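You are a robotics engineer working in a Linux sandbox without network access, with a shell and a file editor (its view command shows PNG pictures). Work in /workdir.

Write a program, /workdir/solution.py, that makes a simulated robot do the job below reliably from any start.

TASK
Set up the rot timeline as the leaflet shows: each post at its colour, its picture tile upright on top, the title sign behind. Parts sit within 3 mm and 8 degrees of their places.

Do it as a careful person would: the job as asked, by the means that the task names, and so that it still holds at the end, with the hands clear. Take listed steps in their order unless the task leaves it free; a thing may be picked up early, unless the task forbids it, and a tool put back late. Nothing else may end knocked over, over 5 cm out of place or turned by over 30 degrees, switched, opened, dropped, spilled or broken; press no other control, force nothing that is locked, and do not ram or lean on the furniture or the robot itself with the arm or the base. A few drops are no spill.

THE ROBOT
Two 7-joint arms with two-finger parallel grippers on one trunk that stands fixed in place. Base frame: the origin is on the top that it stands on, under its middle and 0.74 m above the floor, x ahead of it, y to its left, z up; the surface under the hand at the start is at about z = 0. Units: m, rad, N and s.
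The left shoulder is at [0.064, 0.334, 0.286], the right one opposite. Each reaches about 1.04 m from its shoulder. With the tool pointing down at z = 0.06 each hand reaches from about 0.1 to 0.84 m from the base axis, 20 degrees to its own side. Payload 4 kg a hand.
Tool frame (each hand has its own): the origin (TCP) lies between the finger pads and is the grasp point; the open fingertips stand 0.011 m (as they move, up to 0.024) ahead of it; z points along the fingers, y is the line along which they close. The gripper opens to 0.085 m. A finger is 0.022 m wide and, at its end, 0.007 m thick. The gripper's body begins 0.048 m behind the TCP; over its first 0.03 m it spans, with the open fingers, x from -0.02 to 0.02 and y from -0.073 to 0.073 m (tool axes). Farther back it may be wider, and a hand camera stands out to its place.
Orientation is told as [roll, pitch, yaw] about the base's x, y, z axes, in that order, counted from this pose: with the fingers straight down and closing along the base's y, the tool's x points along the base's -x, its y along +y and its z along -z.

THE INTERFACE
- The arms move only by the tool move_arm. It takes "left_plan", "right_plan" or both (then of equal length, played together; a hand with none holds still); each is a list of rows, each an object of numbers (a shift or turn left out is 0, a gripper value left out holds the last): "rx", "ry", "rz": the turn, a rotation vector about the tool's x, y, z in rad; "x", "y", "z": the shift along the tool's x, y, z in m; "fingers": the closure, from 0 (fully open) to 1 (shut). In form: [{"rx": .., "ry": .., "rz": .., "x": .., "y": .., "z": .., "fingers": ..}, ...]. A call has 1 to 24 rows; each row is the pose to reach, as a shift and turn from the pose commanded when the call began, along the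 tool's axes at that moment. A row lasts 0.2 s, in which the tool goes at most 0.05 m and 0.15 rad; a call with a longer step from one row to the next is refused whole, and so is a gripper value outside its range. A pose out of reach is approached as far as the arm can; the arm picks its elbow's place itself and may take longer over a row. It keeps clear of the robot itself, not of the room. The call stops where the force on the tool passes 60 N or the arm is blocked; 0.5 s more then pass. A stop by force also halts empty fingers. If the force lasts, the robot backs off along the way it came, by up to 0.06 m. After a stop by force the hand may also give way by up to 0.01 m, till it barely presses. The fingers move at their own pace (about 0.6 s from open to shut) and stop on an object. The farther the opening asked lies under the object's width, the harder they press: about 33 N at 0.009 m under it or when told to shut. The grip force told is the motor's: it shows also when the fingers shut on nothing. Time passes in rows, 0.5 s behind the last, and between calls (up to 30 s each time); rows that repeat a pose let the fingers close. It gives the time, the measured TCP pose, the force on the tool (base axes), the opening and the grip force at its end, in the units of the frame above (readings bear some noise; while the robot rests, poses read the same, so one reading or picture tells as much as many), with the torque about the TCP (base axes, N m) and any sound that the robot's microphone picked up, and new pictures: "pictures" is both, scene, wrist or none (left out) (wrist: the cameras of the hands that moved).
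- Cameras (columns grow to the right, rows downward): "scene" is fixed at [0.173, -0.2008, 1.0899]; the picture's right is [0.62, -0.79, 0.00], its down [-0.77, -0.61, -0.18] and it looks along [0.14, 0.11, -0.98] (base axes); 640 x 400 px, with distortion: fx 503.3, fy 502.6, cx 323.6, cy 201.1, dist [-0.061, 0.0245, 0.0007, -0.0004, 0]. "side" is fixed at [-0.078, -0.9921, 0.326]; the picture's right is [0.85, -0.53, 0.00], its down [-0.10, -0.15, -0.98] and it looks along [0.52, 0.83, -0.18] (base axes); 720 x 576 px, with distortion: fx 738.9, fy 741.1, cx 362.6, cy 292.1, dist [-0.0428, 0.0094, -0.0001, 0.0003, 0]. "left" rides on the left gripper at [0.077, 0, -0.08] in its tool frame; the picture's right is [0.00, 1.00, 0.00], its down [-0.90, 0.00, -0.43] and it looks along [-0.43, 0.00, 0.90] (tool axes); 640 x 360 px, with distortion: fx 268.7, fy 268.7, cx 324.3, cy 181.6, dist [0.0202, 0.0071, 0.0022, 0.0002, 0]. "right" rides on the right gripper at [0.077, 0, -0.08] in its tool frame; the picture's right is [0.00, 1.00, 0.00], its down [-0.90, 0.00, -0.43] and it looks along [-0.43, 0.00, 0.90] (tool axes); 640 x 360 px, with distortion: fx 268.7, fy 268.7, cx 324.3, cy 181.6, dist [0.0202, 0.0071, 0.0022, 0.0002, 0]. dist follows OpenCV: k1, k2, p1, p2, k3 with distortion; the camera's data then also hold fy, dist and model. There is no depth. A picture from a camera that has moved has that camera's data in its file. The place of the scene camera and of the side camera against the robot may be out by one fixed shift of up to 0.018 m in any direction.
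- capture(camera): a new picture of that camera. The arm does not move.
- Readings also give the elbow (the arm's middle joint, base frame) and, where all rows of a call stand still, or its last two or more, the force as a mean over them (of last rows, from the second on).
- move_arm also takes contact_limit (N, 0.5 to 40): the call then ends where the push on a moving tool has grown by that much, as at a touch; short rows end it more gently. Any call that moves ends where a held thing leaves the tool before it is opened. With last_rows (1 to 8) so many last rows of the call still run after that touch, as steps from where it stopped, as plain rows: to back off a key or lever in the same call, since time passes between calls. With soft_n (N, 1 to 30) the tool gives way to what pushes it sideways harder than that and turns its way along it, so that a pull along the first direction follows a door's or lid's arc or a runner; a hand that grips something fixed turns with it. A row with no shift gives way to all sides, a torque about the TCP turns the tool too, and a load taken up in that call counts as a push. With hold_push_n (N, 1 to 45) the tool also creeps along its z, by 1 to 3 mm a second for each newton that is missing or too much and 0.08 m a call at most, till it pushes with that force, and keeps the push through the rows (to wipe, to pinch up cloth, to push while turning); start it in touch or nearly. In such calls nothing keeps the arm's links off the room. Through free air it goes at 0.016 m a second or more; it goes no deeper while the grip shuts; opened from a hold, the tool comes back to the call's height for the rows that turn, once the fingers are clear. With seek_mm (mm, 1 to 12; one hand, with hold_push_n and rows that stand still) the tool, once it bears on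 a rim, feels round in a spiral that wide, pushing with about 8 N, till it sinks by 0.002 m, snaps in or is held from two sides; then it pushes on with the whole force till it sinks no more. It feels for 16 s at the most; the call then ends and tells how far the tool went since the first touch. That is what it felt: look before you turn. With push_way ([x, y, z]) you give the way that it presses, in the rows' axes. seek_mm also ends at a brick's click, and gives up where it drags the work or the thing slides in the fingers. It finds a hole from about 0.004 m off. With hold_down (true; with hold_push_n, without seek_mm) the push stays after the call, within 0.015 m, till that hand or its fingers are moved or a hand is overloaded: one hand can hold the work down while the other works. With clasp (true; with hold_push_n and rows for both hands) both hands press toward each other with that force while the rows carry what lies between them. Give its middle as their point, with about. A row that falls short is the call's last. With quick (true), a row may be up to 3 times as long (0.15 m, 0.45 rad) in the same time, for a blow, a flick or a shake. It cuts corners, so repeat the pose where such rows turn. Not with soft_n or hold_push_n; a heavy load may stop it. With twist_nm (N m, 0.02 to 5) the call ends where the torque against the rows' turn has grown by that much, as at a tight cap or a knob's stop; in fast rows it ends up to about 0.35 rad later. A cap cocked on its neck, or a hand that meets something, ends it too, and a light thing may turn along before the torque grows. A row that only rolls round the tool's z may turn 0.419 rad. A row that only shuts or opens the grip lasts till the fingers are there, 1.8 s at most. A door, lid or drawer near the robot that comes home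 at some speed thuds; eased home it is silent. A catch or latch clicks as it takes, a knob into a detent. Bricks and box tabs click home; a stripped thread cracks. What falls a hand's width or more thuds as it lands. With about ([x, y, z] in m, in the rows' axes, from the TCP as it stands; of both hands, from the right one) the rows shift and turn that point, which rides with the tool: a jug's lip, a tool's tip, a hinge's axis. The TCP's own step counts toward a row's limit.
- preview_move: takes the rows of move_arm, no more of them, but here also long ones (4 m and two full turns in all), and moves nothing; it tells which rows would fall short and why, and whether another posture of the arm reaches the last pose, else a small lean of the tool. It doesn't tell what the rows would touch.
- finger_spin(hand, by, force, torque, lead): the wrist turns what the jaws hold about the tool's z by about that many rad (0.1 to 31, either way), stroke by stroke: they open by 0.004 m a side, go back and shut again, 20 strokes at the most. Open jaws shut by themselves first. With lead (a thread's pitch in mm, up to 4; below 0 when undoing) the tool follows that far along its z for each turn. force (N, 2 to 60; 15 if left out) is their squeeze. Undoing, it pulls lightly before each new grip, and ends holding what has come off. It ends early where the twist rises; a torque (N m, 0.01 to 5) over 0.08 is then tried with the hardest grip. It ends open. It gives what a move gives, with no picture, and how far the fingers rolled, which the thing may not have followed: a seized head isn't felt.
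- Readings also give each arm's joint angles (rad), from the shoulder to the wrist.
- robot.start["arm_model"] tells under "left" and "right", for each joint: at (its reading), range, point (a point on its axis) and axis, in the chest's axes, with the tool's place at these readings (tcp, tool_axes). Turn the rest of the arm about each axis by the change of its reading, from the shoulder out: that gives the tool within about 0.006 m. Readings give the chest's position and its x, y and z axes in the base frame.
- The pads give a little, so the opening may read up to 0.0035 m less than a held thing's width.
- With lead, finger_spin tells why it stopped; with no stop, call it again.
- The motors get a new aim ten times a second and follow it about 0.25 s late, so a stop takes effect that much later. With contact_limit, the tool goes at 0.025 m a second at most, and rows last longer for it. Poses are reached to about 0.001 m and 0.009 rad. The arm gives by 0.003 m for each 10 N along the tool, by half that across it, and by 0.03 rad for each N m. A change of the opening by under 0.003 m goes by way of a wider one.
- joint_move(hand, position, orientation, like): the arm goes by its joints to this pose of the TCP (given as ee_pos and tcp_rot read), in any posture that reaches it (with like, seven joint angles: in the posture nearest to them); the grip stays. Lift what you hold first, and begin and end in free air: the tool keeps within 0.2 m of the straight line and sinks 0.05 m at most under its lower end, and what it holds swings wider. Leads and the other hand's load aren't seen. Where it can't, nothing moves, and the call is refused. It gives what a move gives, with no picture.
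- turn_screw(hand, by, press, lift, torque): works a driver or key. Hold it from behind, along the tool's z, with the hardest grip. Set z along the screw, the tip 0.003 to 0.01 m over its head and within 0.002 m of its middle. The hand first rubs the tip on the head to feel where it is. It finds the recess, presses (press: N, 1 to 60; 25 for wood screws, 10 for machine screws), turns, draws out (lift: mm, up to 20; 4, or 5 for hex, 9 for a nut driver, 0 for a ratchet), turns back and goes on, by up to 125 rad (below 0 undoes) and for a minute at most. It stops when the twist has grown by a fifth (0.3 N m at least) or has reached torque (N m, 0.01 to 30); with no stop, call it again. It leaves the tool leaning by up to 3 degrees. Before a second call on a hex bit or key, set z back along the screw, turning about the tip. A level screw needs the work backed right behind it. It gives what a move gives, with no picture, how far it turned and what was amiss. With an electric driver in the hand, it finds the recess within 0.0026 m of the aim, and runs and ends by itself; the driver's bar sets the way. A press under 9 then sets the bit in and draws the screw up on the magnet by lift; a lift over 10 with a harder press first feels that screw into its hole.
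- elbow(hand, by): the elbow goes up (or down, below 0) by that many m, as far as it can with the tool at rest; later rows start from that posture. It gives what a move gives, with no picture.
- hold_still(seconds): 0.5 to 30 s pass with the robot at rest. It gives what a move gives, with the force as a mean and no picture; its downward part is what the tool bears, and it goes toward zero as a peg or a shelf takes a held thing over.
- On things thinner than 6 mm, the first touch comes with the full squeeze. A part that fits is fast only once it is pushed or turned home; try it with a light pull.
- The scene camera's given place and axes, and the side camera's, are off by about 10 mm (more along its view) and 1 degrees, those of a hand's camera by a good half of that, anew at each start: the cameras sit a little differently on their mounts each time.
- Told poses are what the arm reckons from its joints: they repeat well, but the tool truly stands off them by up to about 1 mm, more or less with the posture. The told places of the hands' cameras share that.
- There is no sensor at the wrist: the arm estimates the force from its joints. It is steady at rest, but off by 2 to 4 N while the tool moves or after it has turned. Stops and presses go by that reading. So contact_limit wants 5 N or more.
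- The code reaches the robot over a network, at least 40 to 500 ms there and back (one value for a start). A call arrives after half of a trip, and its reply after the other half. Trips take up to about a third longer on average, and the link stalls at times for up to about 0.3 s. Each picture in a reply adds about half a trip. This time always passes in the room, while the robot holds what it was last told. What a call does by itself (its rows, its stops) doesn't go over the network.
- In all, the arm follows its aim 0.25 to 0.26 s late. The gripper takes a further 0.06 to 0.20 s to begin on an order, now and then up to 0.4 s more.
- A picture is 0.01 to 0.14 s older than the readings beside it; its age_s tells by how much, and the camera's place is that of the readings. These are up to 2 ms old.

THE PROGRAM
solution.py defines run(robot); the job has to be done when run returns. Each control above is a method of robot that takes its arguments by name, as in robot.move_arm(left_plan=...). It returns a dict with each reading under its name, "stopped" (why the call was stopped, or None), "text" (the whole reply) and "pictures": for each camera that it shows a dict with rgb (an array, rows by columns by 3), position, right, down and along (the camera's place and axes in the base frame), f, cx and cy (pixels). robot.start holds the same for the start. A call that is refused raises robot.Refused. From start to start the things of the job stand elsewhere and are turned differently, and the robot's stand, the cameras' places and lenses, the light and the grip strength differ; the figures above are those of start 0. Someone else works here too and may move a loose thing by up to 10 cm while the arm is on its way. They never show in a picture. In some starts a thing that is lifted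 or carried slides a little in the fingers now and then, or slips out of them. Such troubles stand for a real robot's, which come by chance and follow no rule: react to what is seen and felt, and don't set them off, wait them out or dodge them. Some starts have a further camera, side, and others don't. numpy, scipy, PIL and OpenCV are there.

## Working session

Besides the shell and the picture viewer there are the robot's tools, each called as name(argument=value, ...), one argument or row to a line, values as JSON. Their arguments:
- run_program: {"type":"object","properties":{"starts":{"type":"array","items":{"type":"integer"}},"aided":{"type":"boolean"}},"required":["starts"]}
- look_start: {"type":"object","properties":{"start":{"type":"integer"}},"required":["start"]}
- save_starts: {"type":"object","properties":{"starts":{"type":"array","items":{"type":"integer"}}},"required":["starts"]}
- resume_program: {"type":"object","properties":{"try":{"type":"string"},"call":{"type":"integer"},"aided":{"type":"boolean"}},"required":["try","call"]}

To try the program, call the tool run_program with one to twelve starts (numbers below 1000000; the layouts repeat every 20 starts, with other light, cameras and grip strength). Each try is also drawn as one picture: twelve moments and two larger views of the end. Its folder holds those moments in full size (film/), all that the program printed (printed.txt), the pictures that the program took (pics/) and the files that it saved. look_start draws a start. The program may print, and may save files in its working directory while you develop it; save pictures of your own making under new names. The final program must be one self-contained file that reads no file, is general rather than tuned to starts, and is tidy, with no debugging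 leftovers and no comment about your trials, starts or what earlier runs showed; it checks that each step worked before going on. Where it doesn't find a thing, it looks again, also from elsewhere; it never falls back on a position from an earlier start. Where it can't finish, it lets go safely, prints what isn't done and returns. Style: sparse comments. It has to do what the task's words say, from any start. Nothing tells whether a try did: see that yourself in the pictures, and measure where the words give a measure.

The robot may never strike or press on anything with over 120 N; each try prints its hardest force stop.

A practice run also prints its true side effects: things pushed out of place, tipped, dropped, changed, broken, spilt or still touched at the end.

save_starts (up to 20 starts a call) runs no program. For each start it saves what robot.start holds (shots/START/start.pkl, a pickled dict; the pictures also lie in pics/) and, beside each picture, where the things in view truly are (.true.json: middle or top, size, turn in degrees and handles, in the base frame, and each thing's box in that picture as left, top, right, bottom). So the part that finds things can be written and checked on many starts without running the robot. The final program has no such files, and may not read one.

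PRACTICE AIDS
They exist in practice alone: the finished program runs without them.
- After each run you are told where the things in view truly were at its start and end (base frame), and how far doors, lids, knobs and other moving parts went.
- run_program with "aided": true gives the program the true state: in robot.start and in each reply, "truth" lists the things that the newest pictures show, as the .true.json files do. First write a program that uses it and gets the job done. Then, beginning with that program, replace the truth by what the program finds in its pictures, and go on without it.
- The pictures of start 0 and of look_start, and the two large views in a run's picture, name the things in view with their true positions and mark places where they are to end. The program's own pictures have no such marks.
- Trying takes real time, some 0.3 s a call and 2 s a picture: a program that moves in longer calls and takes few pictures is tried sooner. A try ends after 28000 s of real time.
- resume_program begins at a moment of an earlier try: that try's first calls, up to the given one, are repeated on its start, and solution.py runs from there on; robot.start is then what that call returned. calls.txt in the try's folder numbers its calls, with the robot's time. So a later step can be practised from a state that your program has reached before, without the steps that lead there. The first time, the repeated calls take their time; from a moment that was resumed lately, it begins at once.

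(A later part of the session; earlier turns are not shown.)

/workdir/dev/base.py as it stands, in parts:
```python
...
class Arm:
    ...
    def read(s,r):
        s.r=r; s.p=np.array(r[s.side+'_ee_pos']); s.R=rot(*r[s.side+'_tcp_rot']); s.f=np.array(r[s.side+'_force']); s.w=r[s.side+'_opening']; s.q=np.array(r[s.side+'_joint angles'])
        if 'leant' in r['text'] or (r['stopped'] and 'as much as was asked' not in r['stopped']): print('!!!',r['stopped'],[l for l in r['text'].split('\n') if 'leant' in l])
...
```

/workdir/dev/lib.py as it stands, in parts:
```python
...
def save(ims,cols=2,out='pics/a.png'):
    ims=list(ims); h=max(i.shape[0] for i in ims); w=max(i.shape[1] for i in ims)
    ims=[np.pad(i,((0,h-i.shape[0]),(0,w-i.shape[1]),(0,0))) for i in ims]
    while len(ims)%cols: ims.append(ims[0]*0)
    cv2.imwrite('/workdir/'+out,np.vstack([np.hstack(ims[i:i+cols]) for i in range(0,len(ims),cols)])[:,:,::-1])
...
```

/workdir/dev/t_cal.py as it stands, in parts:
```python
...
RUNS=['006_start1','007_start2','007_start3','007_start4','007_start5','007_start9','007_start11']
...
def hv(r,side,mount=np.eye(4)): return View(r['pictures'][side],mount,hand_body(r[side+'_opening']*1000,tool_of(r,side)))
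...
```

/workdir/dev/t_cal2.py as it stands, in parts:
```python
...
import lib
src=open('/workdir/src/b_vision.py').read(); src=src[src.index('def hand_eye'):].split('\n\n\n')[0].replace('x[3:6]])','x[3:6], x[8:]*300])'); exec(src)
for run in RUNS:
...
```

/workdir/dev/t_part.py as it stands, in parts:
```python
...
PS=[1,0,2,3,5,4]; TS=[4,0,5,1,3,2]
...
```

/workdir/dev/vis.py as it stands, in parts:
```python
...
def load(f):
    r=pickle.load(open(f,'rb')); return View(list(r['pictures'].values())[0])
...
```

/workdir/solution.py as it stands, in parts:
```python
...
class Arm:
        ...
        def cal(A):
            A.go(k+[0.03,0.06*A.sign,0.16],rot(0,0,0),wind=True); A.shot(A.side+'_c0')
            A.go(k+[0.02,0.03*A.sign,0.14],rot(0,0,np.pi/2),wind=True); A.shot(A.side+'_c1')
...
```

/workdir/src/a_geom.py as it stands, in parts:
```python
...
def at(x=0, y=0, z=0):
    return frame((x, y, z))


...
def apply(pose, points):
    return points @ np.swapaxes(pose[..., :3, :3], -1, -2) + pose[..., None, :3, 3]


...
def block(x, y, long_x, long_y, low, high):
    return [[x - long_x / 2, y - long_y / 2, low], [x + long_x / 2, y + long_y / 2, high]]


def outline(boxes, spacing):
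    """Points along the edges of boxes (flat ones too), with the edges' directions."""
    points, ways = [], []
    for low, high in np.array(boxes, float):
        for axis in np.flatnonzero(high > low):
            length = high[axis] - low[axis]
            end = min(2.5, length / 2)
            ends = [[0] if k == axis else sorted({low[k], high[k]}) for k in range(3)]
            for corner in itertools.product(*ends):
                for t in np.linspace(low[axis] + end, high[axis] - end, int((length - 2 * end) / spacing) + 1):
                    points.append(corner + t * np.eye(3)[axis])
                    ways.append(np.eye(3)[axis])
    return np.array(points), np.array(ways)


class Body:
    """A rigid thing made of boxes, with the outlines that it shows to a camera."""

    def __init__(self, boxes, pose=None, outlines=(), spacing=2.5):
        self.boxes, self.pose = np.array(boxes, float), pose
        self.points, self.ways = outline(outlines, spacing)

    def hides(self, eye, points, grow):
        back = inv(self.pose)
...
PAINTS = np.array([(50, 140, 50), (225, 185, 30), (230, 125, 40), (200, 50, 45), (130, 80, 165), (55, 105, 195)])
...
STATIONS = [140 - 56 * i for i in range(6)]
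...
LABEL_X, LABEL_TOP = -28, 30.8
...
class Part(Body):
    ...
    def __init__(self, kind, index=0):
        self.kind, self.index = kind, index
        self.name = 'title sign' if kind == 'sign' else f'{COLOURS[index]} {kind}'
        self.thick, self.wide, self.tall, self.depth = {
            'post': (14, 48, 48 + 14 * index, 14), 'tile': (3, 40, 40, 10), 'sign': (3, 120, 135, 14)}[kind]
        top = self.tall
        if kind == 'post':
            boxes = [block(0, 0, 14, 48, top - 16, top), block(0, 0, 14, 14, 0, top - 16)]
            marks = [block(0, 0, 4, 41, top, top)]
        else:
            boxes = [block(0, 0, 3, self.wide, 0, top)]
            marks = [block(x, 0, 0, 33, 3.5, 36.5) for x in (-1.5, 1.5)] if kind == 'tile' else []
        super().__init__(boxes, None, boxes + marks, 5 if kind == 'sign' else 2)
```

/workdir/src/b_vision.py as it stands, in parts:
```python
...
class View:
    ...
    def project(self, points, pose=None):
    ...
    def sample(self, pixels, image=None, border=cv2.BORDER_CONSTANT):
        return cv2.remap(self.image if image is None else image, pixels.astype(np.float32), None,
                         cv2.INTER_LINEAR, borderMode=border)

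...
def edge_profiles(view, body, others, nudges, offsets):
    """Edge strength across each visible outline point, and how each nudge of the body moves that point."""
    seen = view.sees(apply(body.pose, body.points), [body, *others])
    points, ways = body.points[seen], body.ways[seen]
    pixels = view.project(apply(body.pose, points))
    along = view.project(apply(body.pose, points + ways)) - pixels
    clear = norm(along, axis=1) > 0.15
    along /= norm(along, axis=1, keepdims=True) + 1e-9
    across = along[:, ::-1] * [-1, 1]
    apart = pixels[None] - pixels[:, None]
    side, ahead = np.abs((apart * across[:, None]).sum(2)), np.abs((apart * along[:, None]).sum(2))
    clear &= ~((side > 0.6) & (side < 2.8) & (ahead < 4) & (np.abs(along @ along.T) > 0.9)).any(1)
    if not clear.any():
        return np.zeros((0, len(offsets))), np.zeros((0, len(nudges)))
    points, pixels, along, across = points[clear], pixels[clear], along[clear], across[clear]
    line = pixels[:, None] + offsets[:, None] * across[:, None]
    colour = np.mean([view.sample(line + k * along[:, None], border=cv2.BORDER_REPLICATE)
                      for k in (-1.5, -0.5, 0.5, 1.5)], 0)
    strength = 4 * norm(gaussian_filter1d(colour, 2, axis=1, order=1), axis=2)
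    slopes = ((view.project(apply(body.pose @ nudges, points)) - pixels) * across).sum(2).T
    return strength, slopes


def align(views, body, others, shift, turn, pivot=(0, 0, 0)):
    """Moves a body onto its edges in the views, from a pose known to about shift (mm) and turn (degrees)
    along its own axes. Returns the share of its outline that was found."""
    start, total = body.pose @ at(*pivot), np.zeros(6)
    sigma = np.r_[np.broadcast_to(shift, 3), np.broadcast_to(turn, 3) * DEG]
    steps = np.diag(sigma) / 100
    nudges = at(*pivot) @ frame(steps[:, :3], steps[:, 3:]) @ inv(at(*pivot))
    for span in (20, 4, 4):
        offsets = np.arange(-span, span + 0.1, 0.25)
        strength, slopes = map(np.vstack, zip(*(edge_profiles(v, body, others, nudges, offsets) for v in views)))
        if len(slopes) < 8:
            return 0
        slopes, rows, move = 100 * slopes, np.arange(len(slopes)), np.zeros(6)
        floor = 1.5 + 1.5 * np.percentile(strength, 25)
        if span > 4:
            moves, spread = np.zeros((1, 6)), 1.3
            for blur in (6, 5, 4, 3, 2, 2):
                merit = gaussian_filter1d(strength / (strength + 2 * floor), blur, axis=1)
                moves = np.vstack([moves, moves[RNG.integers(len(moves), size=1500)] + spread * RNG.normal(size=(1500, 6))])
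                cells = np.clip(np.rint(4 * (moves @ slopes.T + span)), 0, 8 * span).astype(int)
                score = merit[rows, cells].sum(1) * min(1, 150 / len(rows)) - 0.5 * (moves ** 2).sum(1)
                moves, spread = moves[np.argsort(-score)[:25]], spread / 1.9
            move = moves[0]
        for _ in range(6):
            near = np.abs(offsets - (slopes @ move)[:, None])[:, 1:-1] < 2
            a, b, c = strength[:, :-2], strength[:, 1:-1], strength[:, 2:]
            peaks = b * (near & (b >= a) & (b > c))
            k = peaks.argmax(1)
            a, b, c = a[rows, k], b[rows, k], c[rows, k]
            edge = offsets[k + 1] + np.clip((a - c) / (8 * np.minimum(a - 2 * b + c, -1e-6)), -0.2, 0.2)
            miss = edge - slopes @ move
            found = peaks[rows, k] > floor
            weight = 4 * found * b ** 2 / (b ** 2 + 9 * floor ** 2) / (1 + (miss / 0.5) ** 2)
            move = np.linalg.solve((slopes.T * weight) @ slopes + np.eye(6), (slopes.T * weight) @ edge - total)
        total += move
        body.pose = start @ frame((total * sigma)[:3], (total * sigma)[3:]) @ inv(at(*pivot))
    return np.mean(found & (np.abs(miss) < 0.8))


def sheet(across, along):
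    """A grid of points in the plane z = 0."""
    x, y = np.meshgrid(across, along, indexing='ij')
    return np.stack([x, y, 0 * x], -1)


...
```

```bash
cd /workdir; python3 - <<'E'
s=open('/workdir/src/a_geom.py').read()
a=s.index('def outline'); b=s.index('class Body')
s=s[:a]+'''def outline(boxes, spacing):
    """Points along the edges of boxes (flat ones too), their edges' directions, and a weight for each."""
    points, ways, weights = [], [], []
    for low, high in np.array(boxes, float):
        for axis in np.flatnonzero(high > low):
            end = min(2.5, (high[axis] - low[axis]) / 2)
            run = np.linspace(low[axis] + end, high[axis] - end, int((high[axis] - low[axis] - 2 * end) / spacing) + 1)
            for point in itertools.product(*[run if k == axis else sorted({low[k], high[k]}) for k in range(3)]):
                points.append(point)
                ways.append(np.eye(3)[axis])
                weights.append(len(run) ** -0.7)
    return np.array(points), np.array(ways), np.array(weights)


'''+s[b:]
s=s.replace("self.points, self.ways = outline","self.points, self.ways, self.weights = outline")
s=s.replace("[block(0, 0, 14, 48, top - 16, top), block(0, 0, 14, 14, 0, top - 16)]","[block(0, 0, 13.7, 47.6, top - 15.3, top), block(0, 0, 13.5, 13.5, 0, top - 15.3)]")
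open('/workdir/src/a_geom.py','w').write(s)
s=open('/workdir/src/b_vision.py').read()
s=s.replace("np.zeros((0, len(nudges)))","np.zeros((0, len(nudges))), np.zeros(0)").replace("    return strength, slopes\n","    return strength, slopes, body.weights[seen][clear]\n")
s=s.replace("strength, slopes = map(np.vstack, zip(*(edge_profiles(v, body, others, nudges, offsets) for v in views)))","profiles = [edge_profiles(view, body, others, nudges, offsets) for view in views]\n        strength, slopes, weights = map(np.concatenate, zip(*profiles))")
s=s.replace("merit[rows, cells].sum(1) * min(1, 150 / len(rows))","3 * merit[rows, cells] @ weights").replace("weight = 4 * found *","weight = 12 * weights * found *")
open('/workdir/src/b_vision.py','w').write(s)
E
python3 dev/t_part.py 006_start1 > /tmp/o.txt; grep -E "start1 |start9" /tmp/o.txt | cut -c5-
cat > dev/t_col.py <<'E'
from t_cal import *
CAL=pickle.load(open('/workdir/dev/cal.pkl','rb')); PS=[1,0,2,3,5,4]; TS=[4,0,5,1,3,2]
def hs(c):
    h=cv2.cvtColor(np.float32(c).reshape(1,-1,3),cv2.COLOR_RGB2HSV)[0]; h[:,0]=(h[:,0]+40)%360-40; return h
LAB=[]
for run in RUNS:
    L=pickle.load(open(f'/workdir/runs/{run}/log.pkl','rb'))
    for side in('left','right'):
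        m,B=CAL[run,side]; v=hv(L[side+'_c0'],side,m)
        lab=np.array([np.median(v.sample(v.project(apply(B@at(LABEL_X,y,30.8),sheet([-9,9],np.arange(-20,21,4))))).reshape(-1,3),0) for y in STATIONS])
        wood=np.median(v.sample(v.project(apply(B@at(-62,0,8),sheet([-5,0,5],np.arange(-100,101,4))))).reshape(-1,3),0)
        g=PAINTS.sum(0)/lab.sum(0); LAB.append(lab*g)
        print(run,side,g,hs(lab*g)[:,:2].ravel().round(2),hs(wood*g))
print(np.mean(LAB,0))
E
python3 dev/t_col.py
```

```text
start1 green post        rack q 0.99 top [ 0.25  0.62 -0.56] [-0.23 -0.32  0.07] |_1 q 0.74 foot [-0.02  0.29  0.34] [-0.07 -0.03  0.2 ] |_3 q 0.74 foot [-0.27 -0.75  1.13] [-0.53  0.01  0.1 ]
start1 yellow post       rack q 0.97 top [-0.03  0.15  0.07] [-0.34 -0.29  0.19] |_1 q 0.63 foot [ 0.08 -0.63  0.69] [-0.79 -0.07  0.24]
start1 orange post       rack q 0.88 top [-0.18  0.35  0.13] [-0.51 -0.75 -0.1 ] |_1 q 0.86 foot [0.12 0.47 0.31] [-0.34 -0.15  0.06] |_3 q 0.68 foot [-0.34 -0.09  1.05] [-0.48  0.14 -0.17]
start1 red post          rack q 0.75 top [-0.04  0.42 -0.18] [-0.38 -0.02  0.07] |_1 q 0.65 foot [0.7  0.23 0.46] [-0.52 -0.61  0.28] |_3 q 0.69 foot [ 0.68 -0.34  0.89] [-0.57 -0.46  0.04]
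start1 purple post       rack q 0.94 top [-0.41  0.55 -0.28] [-0.24 -0.14 -0.02] |_1 q 0.77 foot [-0.01  0.19  0.04] [-0.27 -0.04  0.22] |_3 q 0.73 foot [ 0.11 -0.53 -5.02] [-0.43 -0.08 -0.05]
start1 blue post         rack q 0.91 top [ 0.13  0.66 -0.41] [-0.54 -0.16 -0.04] |_1 q 0.78 foot [1.11 0.3  0.58] [-0.46 -0.62  0.2 ] |_3 q 0.78 foot [ 0.66 -0.4   1.31] [-0.53 -0.46 -0.11]
start1 apple core tile   rack q 0.72 top [0.49 0.77 0.12] [-0.15 -0.08 -0.61] |_1 q 0.96 foot [ 0.37  0.29 -0.04] [ 0.13 -0.04  0.03] |_3 q 1.00 foot [ 0.53 -0.11 -4.08] [ 0.08 -0.02  0.06]
start1 tin can tile      rack q 0.78 top [0.53 0.61 0.05] [-0.17  0.03 -0.73] |_1 q 0.91 foot [0.29 0.48 0.02] [-0.61  0.12  0.04] |_3 q 1.00 foot [ 0.22  0.59 -0.21] [ 0.38 -0.11 -0.01]
start1 bottle tile       rack q 0.77 top [ 0.38  0.91 -0.01] [-0.48 -0.31 -0.52] |_1 q 0.90 foot [0.42 0.45 0.01] [-0.29  0.09  0.05] |_3 q 0.99 foot [ 0.23  0.59 -0.16] [ 0.11 -0.08 -0.  ]
start9 green post        rack q 1.00 top [-0.21  0.95  0.51] [-0.19 -0.24 -0.11] |_1 q 0.67 foot [0.07 0.5  0.41] [0.12 0.02 0.07] |_3 q 0.81 foot [-0.07  0.41  0.54] [0.15 0.03 0.08]
start9 yellow post       rack q 1.00 top [-0.    1.28  0.14] [ 0.32 -0.24  0.03] |_1 q 0.82 foot [ 0.29 -0.26  0.94] [ 0.37 -0.07  0.29]
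start9 orange post       rack q 0.99 top [-0.2   0.94  0.44] [ 0.04 -0.65 -0.13] |_1 q 0.99 foot [-0.63  0.53  0.16] [ 0.27  0.43 -0.02] |_3 q 0.74 foot [-0.25  0.33  0.7 ] [0.04 0.34 0.15]
start9 red post          rack q 0.91 top [-0.04  1.01  0.46] [ 0.12 -0.47 -0.17] |_1 q 0.68 foot [-0.24  0.18 -0.27] [ 0.16  0.08 -0.06] |_3 q 0.84 foot [ 0.06 -0.53  0.25] [0.05 0.12 0.25]
start9 purple post       rack q 0.95 top [-0.32  0.92  0.36] [-0.18 -0.32 -0.06] |_1 q 0.81 foot [0.1  0.75 0.12] [ 0.16 -0.01  0.09] |_3 q 0.78 foot [ 0.26 -0.47  0.6 ] [-0.2  -0.33 -0.22]
start9 blue post         rack q 0.93 top [-0.13  1.26  0.4 ] [ 0.1  -0.   -0.07] |_1 q 0.81 foot [ 0.13 -0.26  0.05] [-0.03 -0.05  0.03] |_3 q 0.78 foot [ 0.24 -1.31 -0.18] [-0.52 -0.05  0.09]
start9 apple core tile   rack q 0.72 top [0.25 1.09 0.39] [ 0.05 -0.64  0.05] |_1 q 0.88 foot [-0.3   0.15  0.19] [-0.01 -0.19 -0.09] |_3 q 1.00 foot [-0.17  0.03  0.52] [-0.08 -0.29 -0.15]
start9 shirt tile        rack q 0.85 top [-0.22  0.82  0.35] [ 0.1  -0.29  0.01] |_1 q 0.96 foot [-0.32  0.04  1.66] [-0.06 -0.23 -0.06] |_3 q 0.96 foot [-0.13  0.27  0.29] [ 0.13 -0.43 -0.18]
start9 tin can tile      rack q 0.76 top [0.08 0.63 0.4 ] [ 0.16  0.09 -0.29] |_1 q 0.96 foot [-0.41  0.14  0.41] [-0.02 -0.22 -0.09] |_3 q 1.00 foot [-0.54 -0.02 -0.41] [ 0.12 -0.23 -0.11]
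start9 bottle tile       rack q 0.51 top [1.82 1.35 0.16] [-0.31  2.01 -0.53] |_1 q 0.88 foot [-0.49  0.2   0.83] [-0.04 -0.11 -0.11] |_3 q 0.94 foot [-0.    0.34  0.05] [ 0.34 -0.32 -0.09]
006_start1 left [1.   1.06 1.1 ] [110.03   0.65  47.12   0.82  27.     0.8    3.62   0.73 272.99   0.47 219.55   0.66] [[ 39.19   0.34 191.55]]
006_start1 right [1.16 1.2  1.3 ] [115.27   0.7   48.67   0.89  28.5    0.9    1.29   0.79 265.62   0.57 222.4    0.73] [[ 37.55   0.26 201.56]]
007_start2 left [0.99 1.07 1.08] [110.49   0.73  48.62   0.89  27.47   0.82   3.69   0.75 272.52   0.48 218.64   0.7 ] [[ 41.14   0.35 201.23]]
007_start2 right [1.09 1.11 1.19] [111.32   0.62  46.63   0.84  26.78   0.81   3.06   0.75 271.11   0.53 222.14   0.62] [[ 35.18   0.32 208.51]]
007_start3 left [1.06 1.1  1.09] [110.87   0.73  48.49   0.88  27.28   0.83   3.33   0.75 272.     0.49 218.49   0.7 ] [[ 40.13   0.34 199.68]]
007_start3 right [1.14 1.19 1.37] [114.66   0.69  48.49   0.9   28.14   0.89   2.37   0.8  266.     0.6  222.81   0.74] [[ 33.36   0.25 220.3 ]]
007_start4 left [0.89 0.88 0.82] [114.82   0.66  47.21   0.86  27.03   0.8    2.08   0.72 274.11   0.48 218.08   0.69] [[ 38.44   0.35 194.78]]
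007_start4 right [1.17 1.17 1.21] [119.21   0.69  48.69   0.92  28.39   0.89  -0.39   0.8  265.48   0.61 220.8    0.78] [[ 37.22   0.26 202.98]]
007_start5 left [1.08 1.   0.91] [110.75   0.67  45.92   0.83  24.57   0.76   4.5    0.72 280.55   0.42 216.54   0.63] [[ 38.24   0.39 194.81]]
007_start5 right [0.92 0.93 1.  ] [114.84   0.64  47.2    0.85  25.96   0.79   2.3    0.76 269.23   0.53 222.44   0.66] [[ 34.84   0.3  218.14]]
007_start9 left [0.97 1.01 1.03] [110.98   0.74  48.47   0.88  27.8    0.84   3.76   0.76 271.92   0.52 218.25   0.74] [[ 40.51   0.33 190.97]]
007_start9 right [1.17 1.25 1.49] [113.85   0.73  48.85   0.91  28.94   0.89   2.07   0.79 264.6    0.61 223.33   0.75] [[ 32.65   0.24 203.75]]
007_start11 left [1.3  1.39 1.48] [115.11   0.73  50.42   0.88  29.22   0.85   1.07   0.79 265.74   0.62 219.48   0.82] [[ 41.13   0.26 193.71]]
007_start11 right [1.36 1.48 1.76] [115.53   0.73  50.5    0.92  30.02   0.91   1.8    0.85 263.71   0.7  222.02   0.84] [[0. 0. 0.]]
[[ 52.72 138.44  42.4 ]
 [224.57 186.21  27.63]
 [230.84 126.36  36.4 ]
 [204.14  53.82  47.42]
 [121.44  76.66 169.53]
 [ 56.28 103.52 201.62]]
```

```bash
cd /workdir; cat > dev/t_lik.py <<'E'
from t_cal import *
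CAL=pickle.load(open('/workdir/dev/cal.pkl','rb'))
HUES=[(112,30,0.35),(48,7,0.66),(26,7,0.68),(3,10,0.55),(272,25,0.28),(219,20,0.35)]
def lik(v,g,i):
    h,s,val=np.moveaxis(cv2.cvtColor(np.float32(v.image*g),cv2.COLOR_RGB2HSV),-1,0); h0,dh,s0=HUES[i]
    return np.exp(-(((h-h0+180)%360-180)/dh)**4)*np.clip((s-s0)/0.16+0.5,0,1)*np.clip(val/20-1,0,1)
ims=[]
for run,side,key in [('007_start9','right','title sign_0'),('007_start9','right','tin can tile_3'),('006_start1','right','shirt tile_0'),('007_start5','right','title sign_0'),('007_start5','left','left_rack'),('006_start1','right','right_c1')]:
    L=pickle.load(open(f'/workdir/runs/{run}/log.pkl','rb')); m,B=CAL[run,side]; v=hv(L[side+'_c0'],side,m)
    lab=np.array([np.median(v.sample(v.project(apply(B@at(LABEL_X,y,30.8),sheet([-9,9],np.arange(-20,21,4))))).reshape(-1,3),0) for y in STATIONS]); g=PAINTS.sum(0)/lab.sum(0)
    v=hv(L[key],side,m); ims.append(np.clip(v.image*g,0,255).astype(np.uint8))
    P=np.array([(0,255,0),(255,255,0),(255,128,0),(255,0,0),(200,0,255),(0,100,255)])
    ims.append(np.clip(sum(lik(v,g,i)[...,None]*P[i] for i in range(6)),0,255).astype(np.uint8))
save([cv2.resize(i,None,fx=.75,fy=.75,interpolation=cv2.INTER_AREA) for i in ims],4)
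E
python3 dev/t_lik.py
```

```text
(no output)
```

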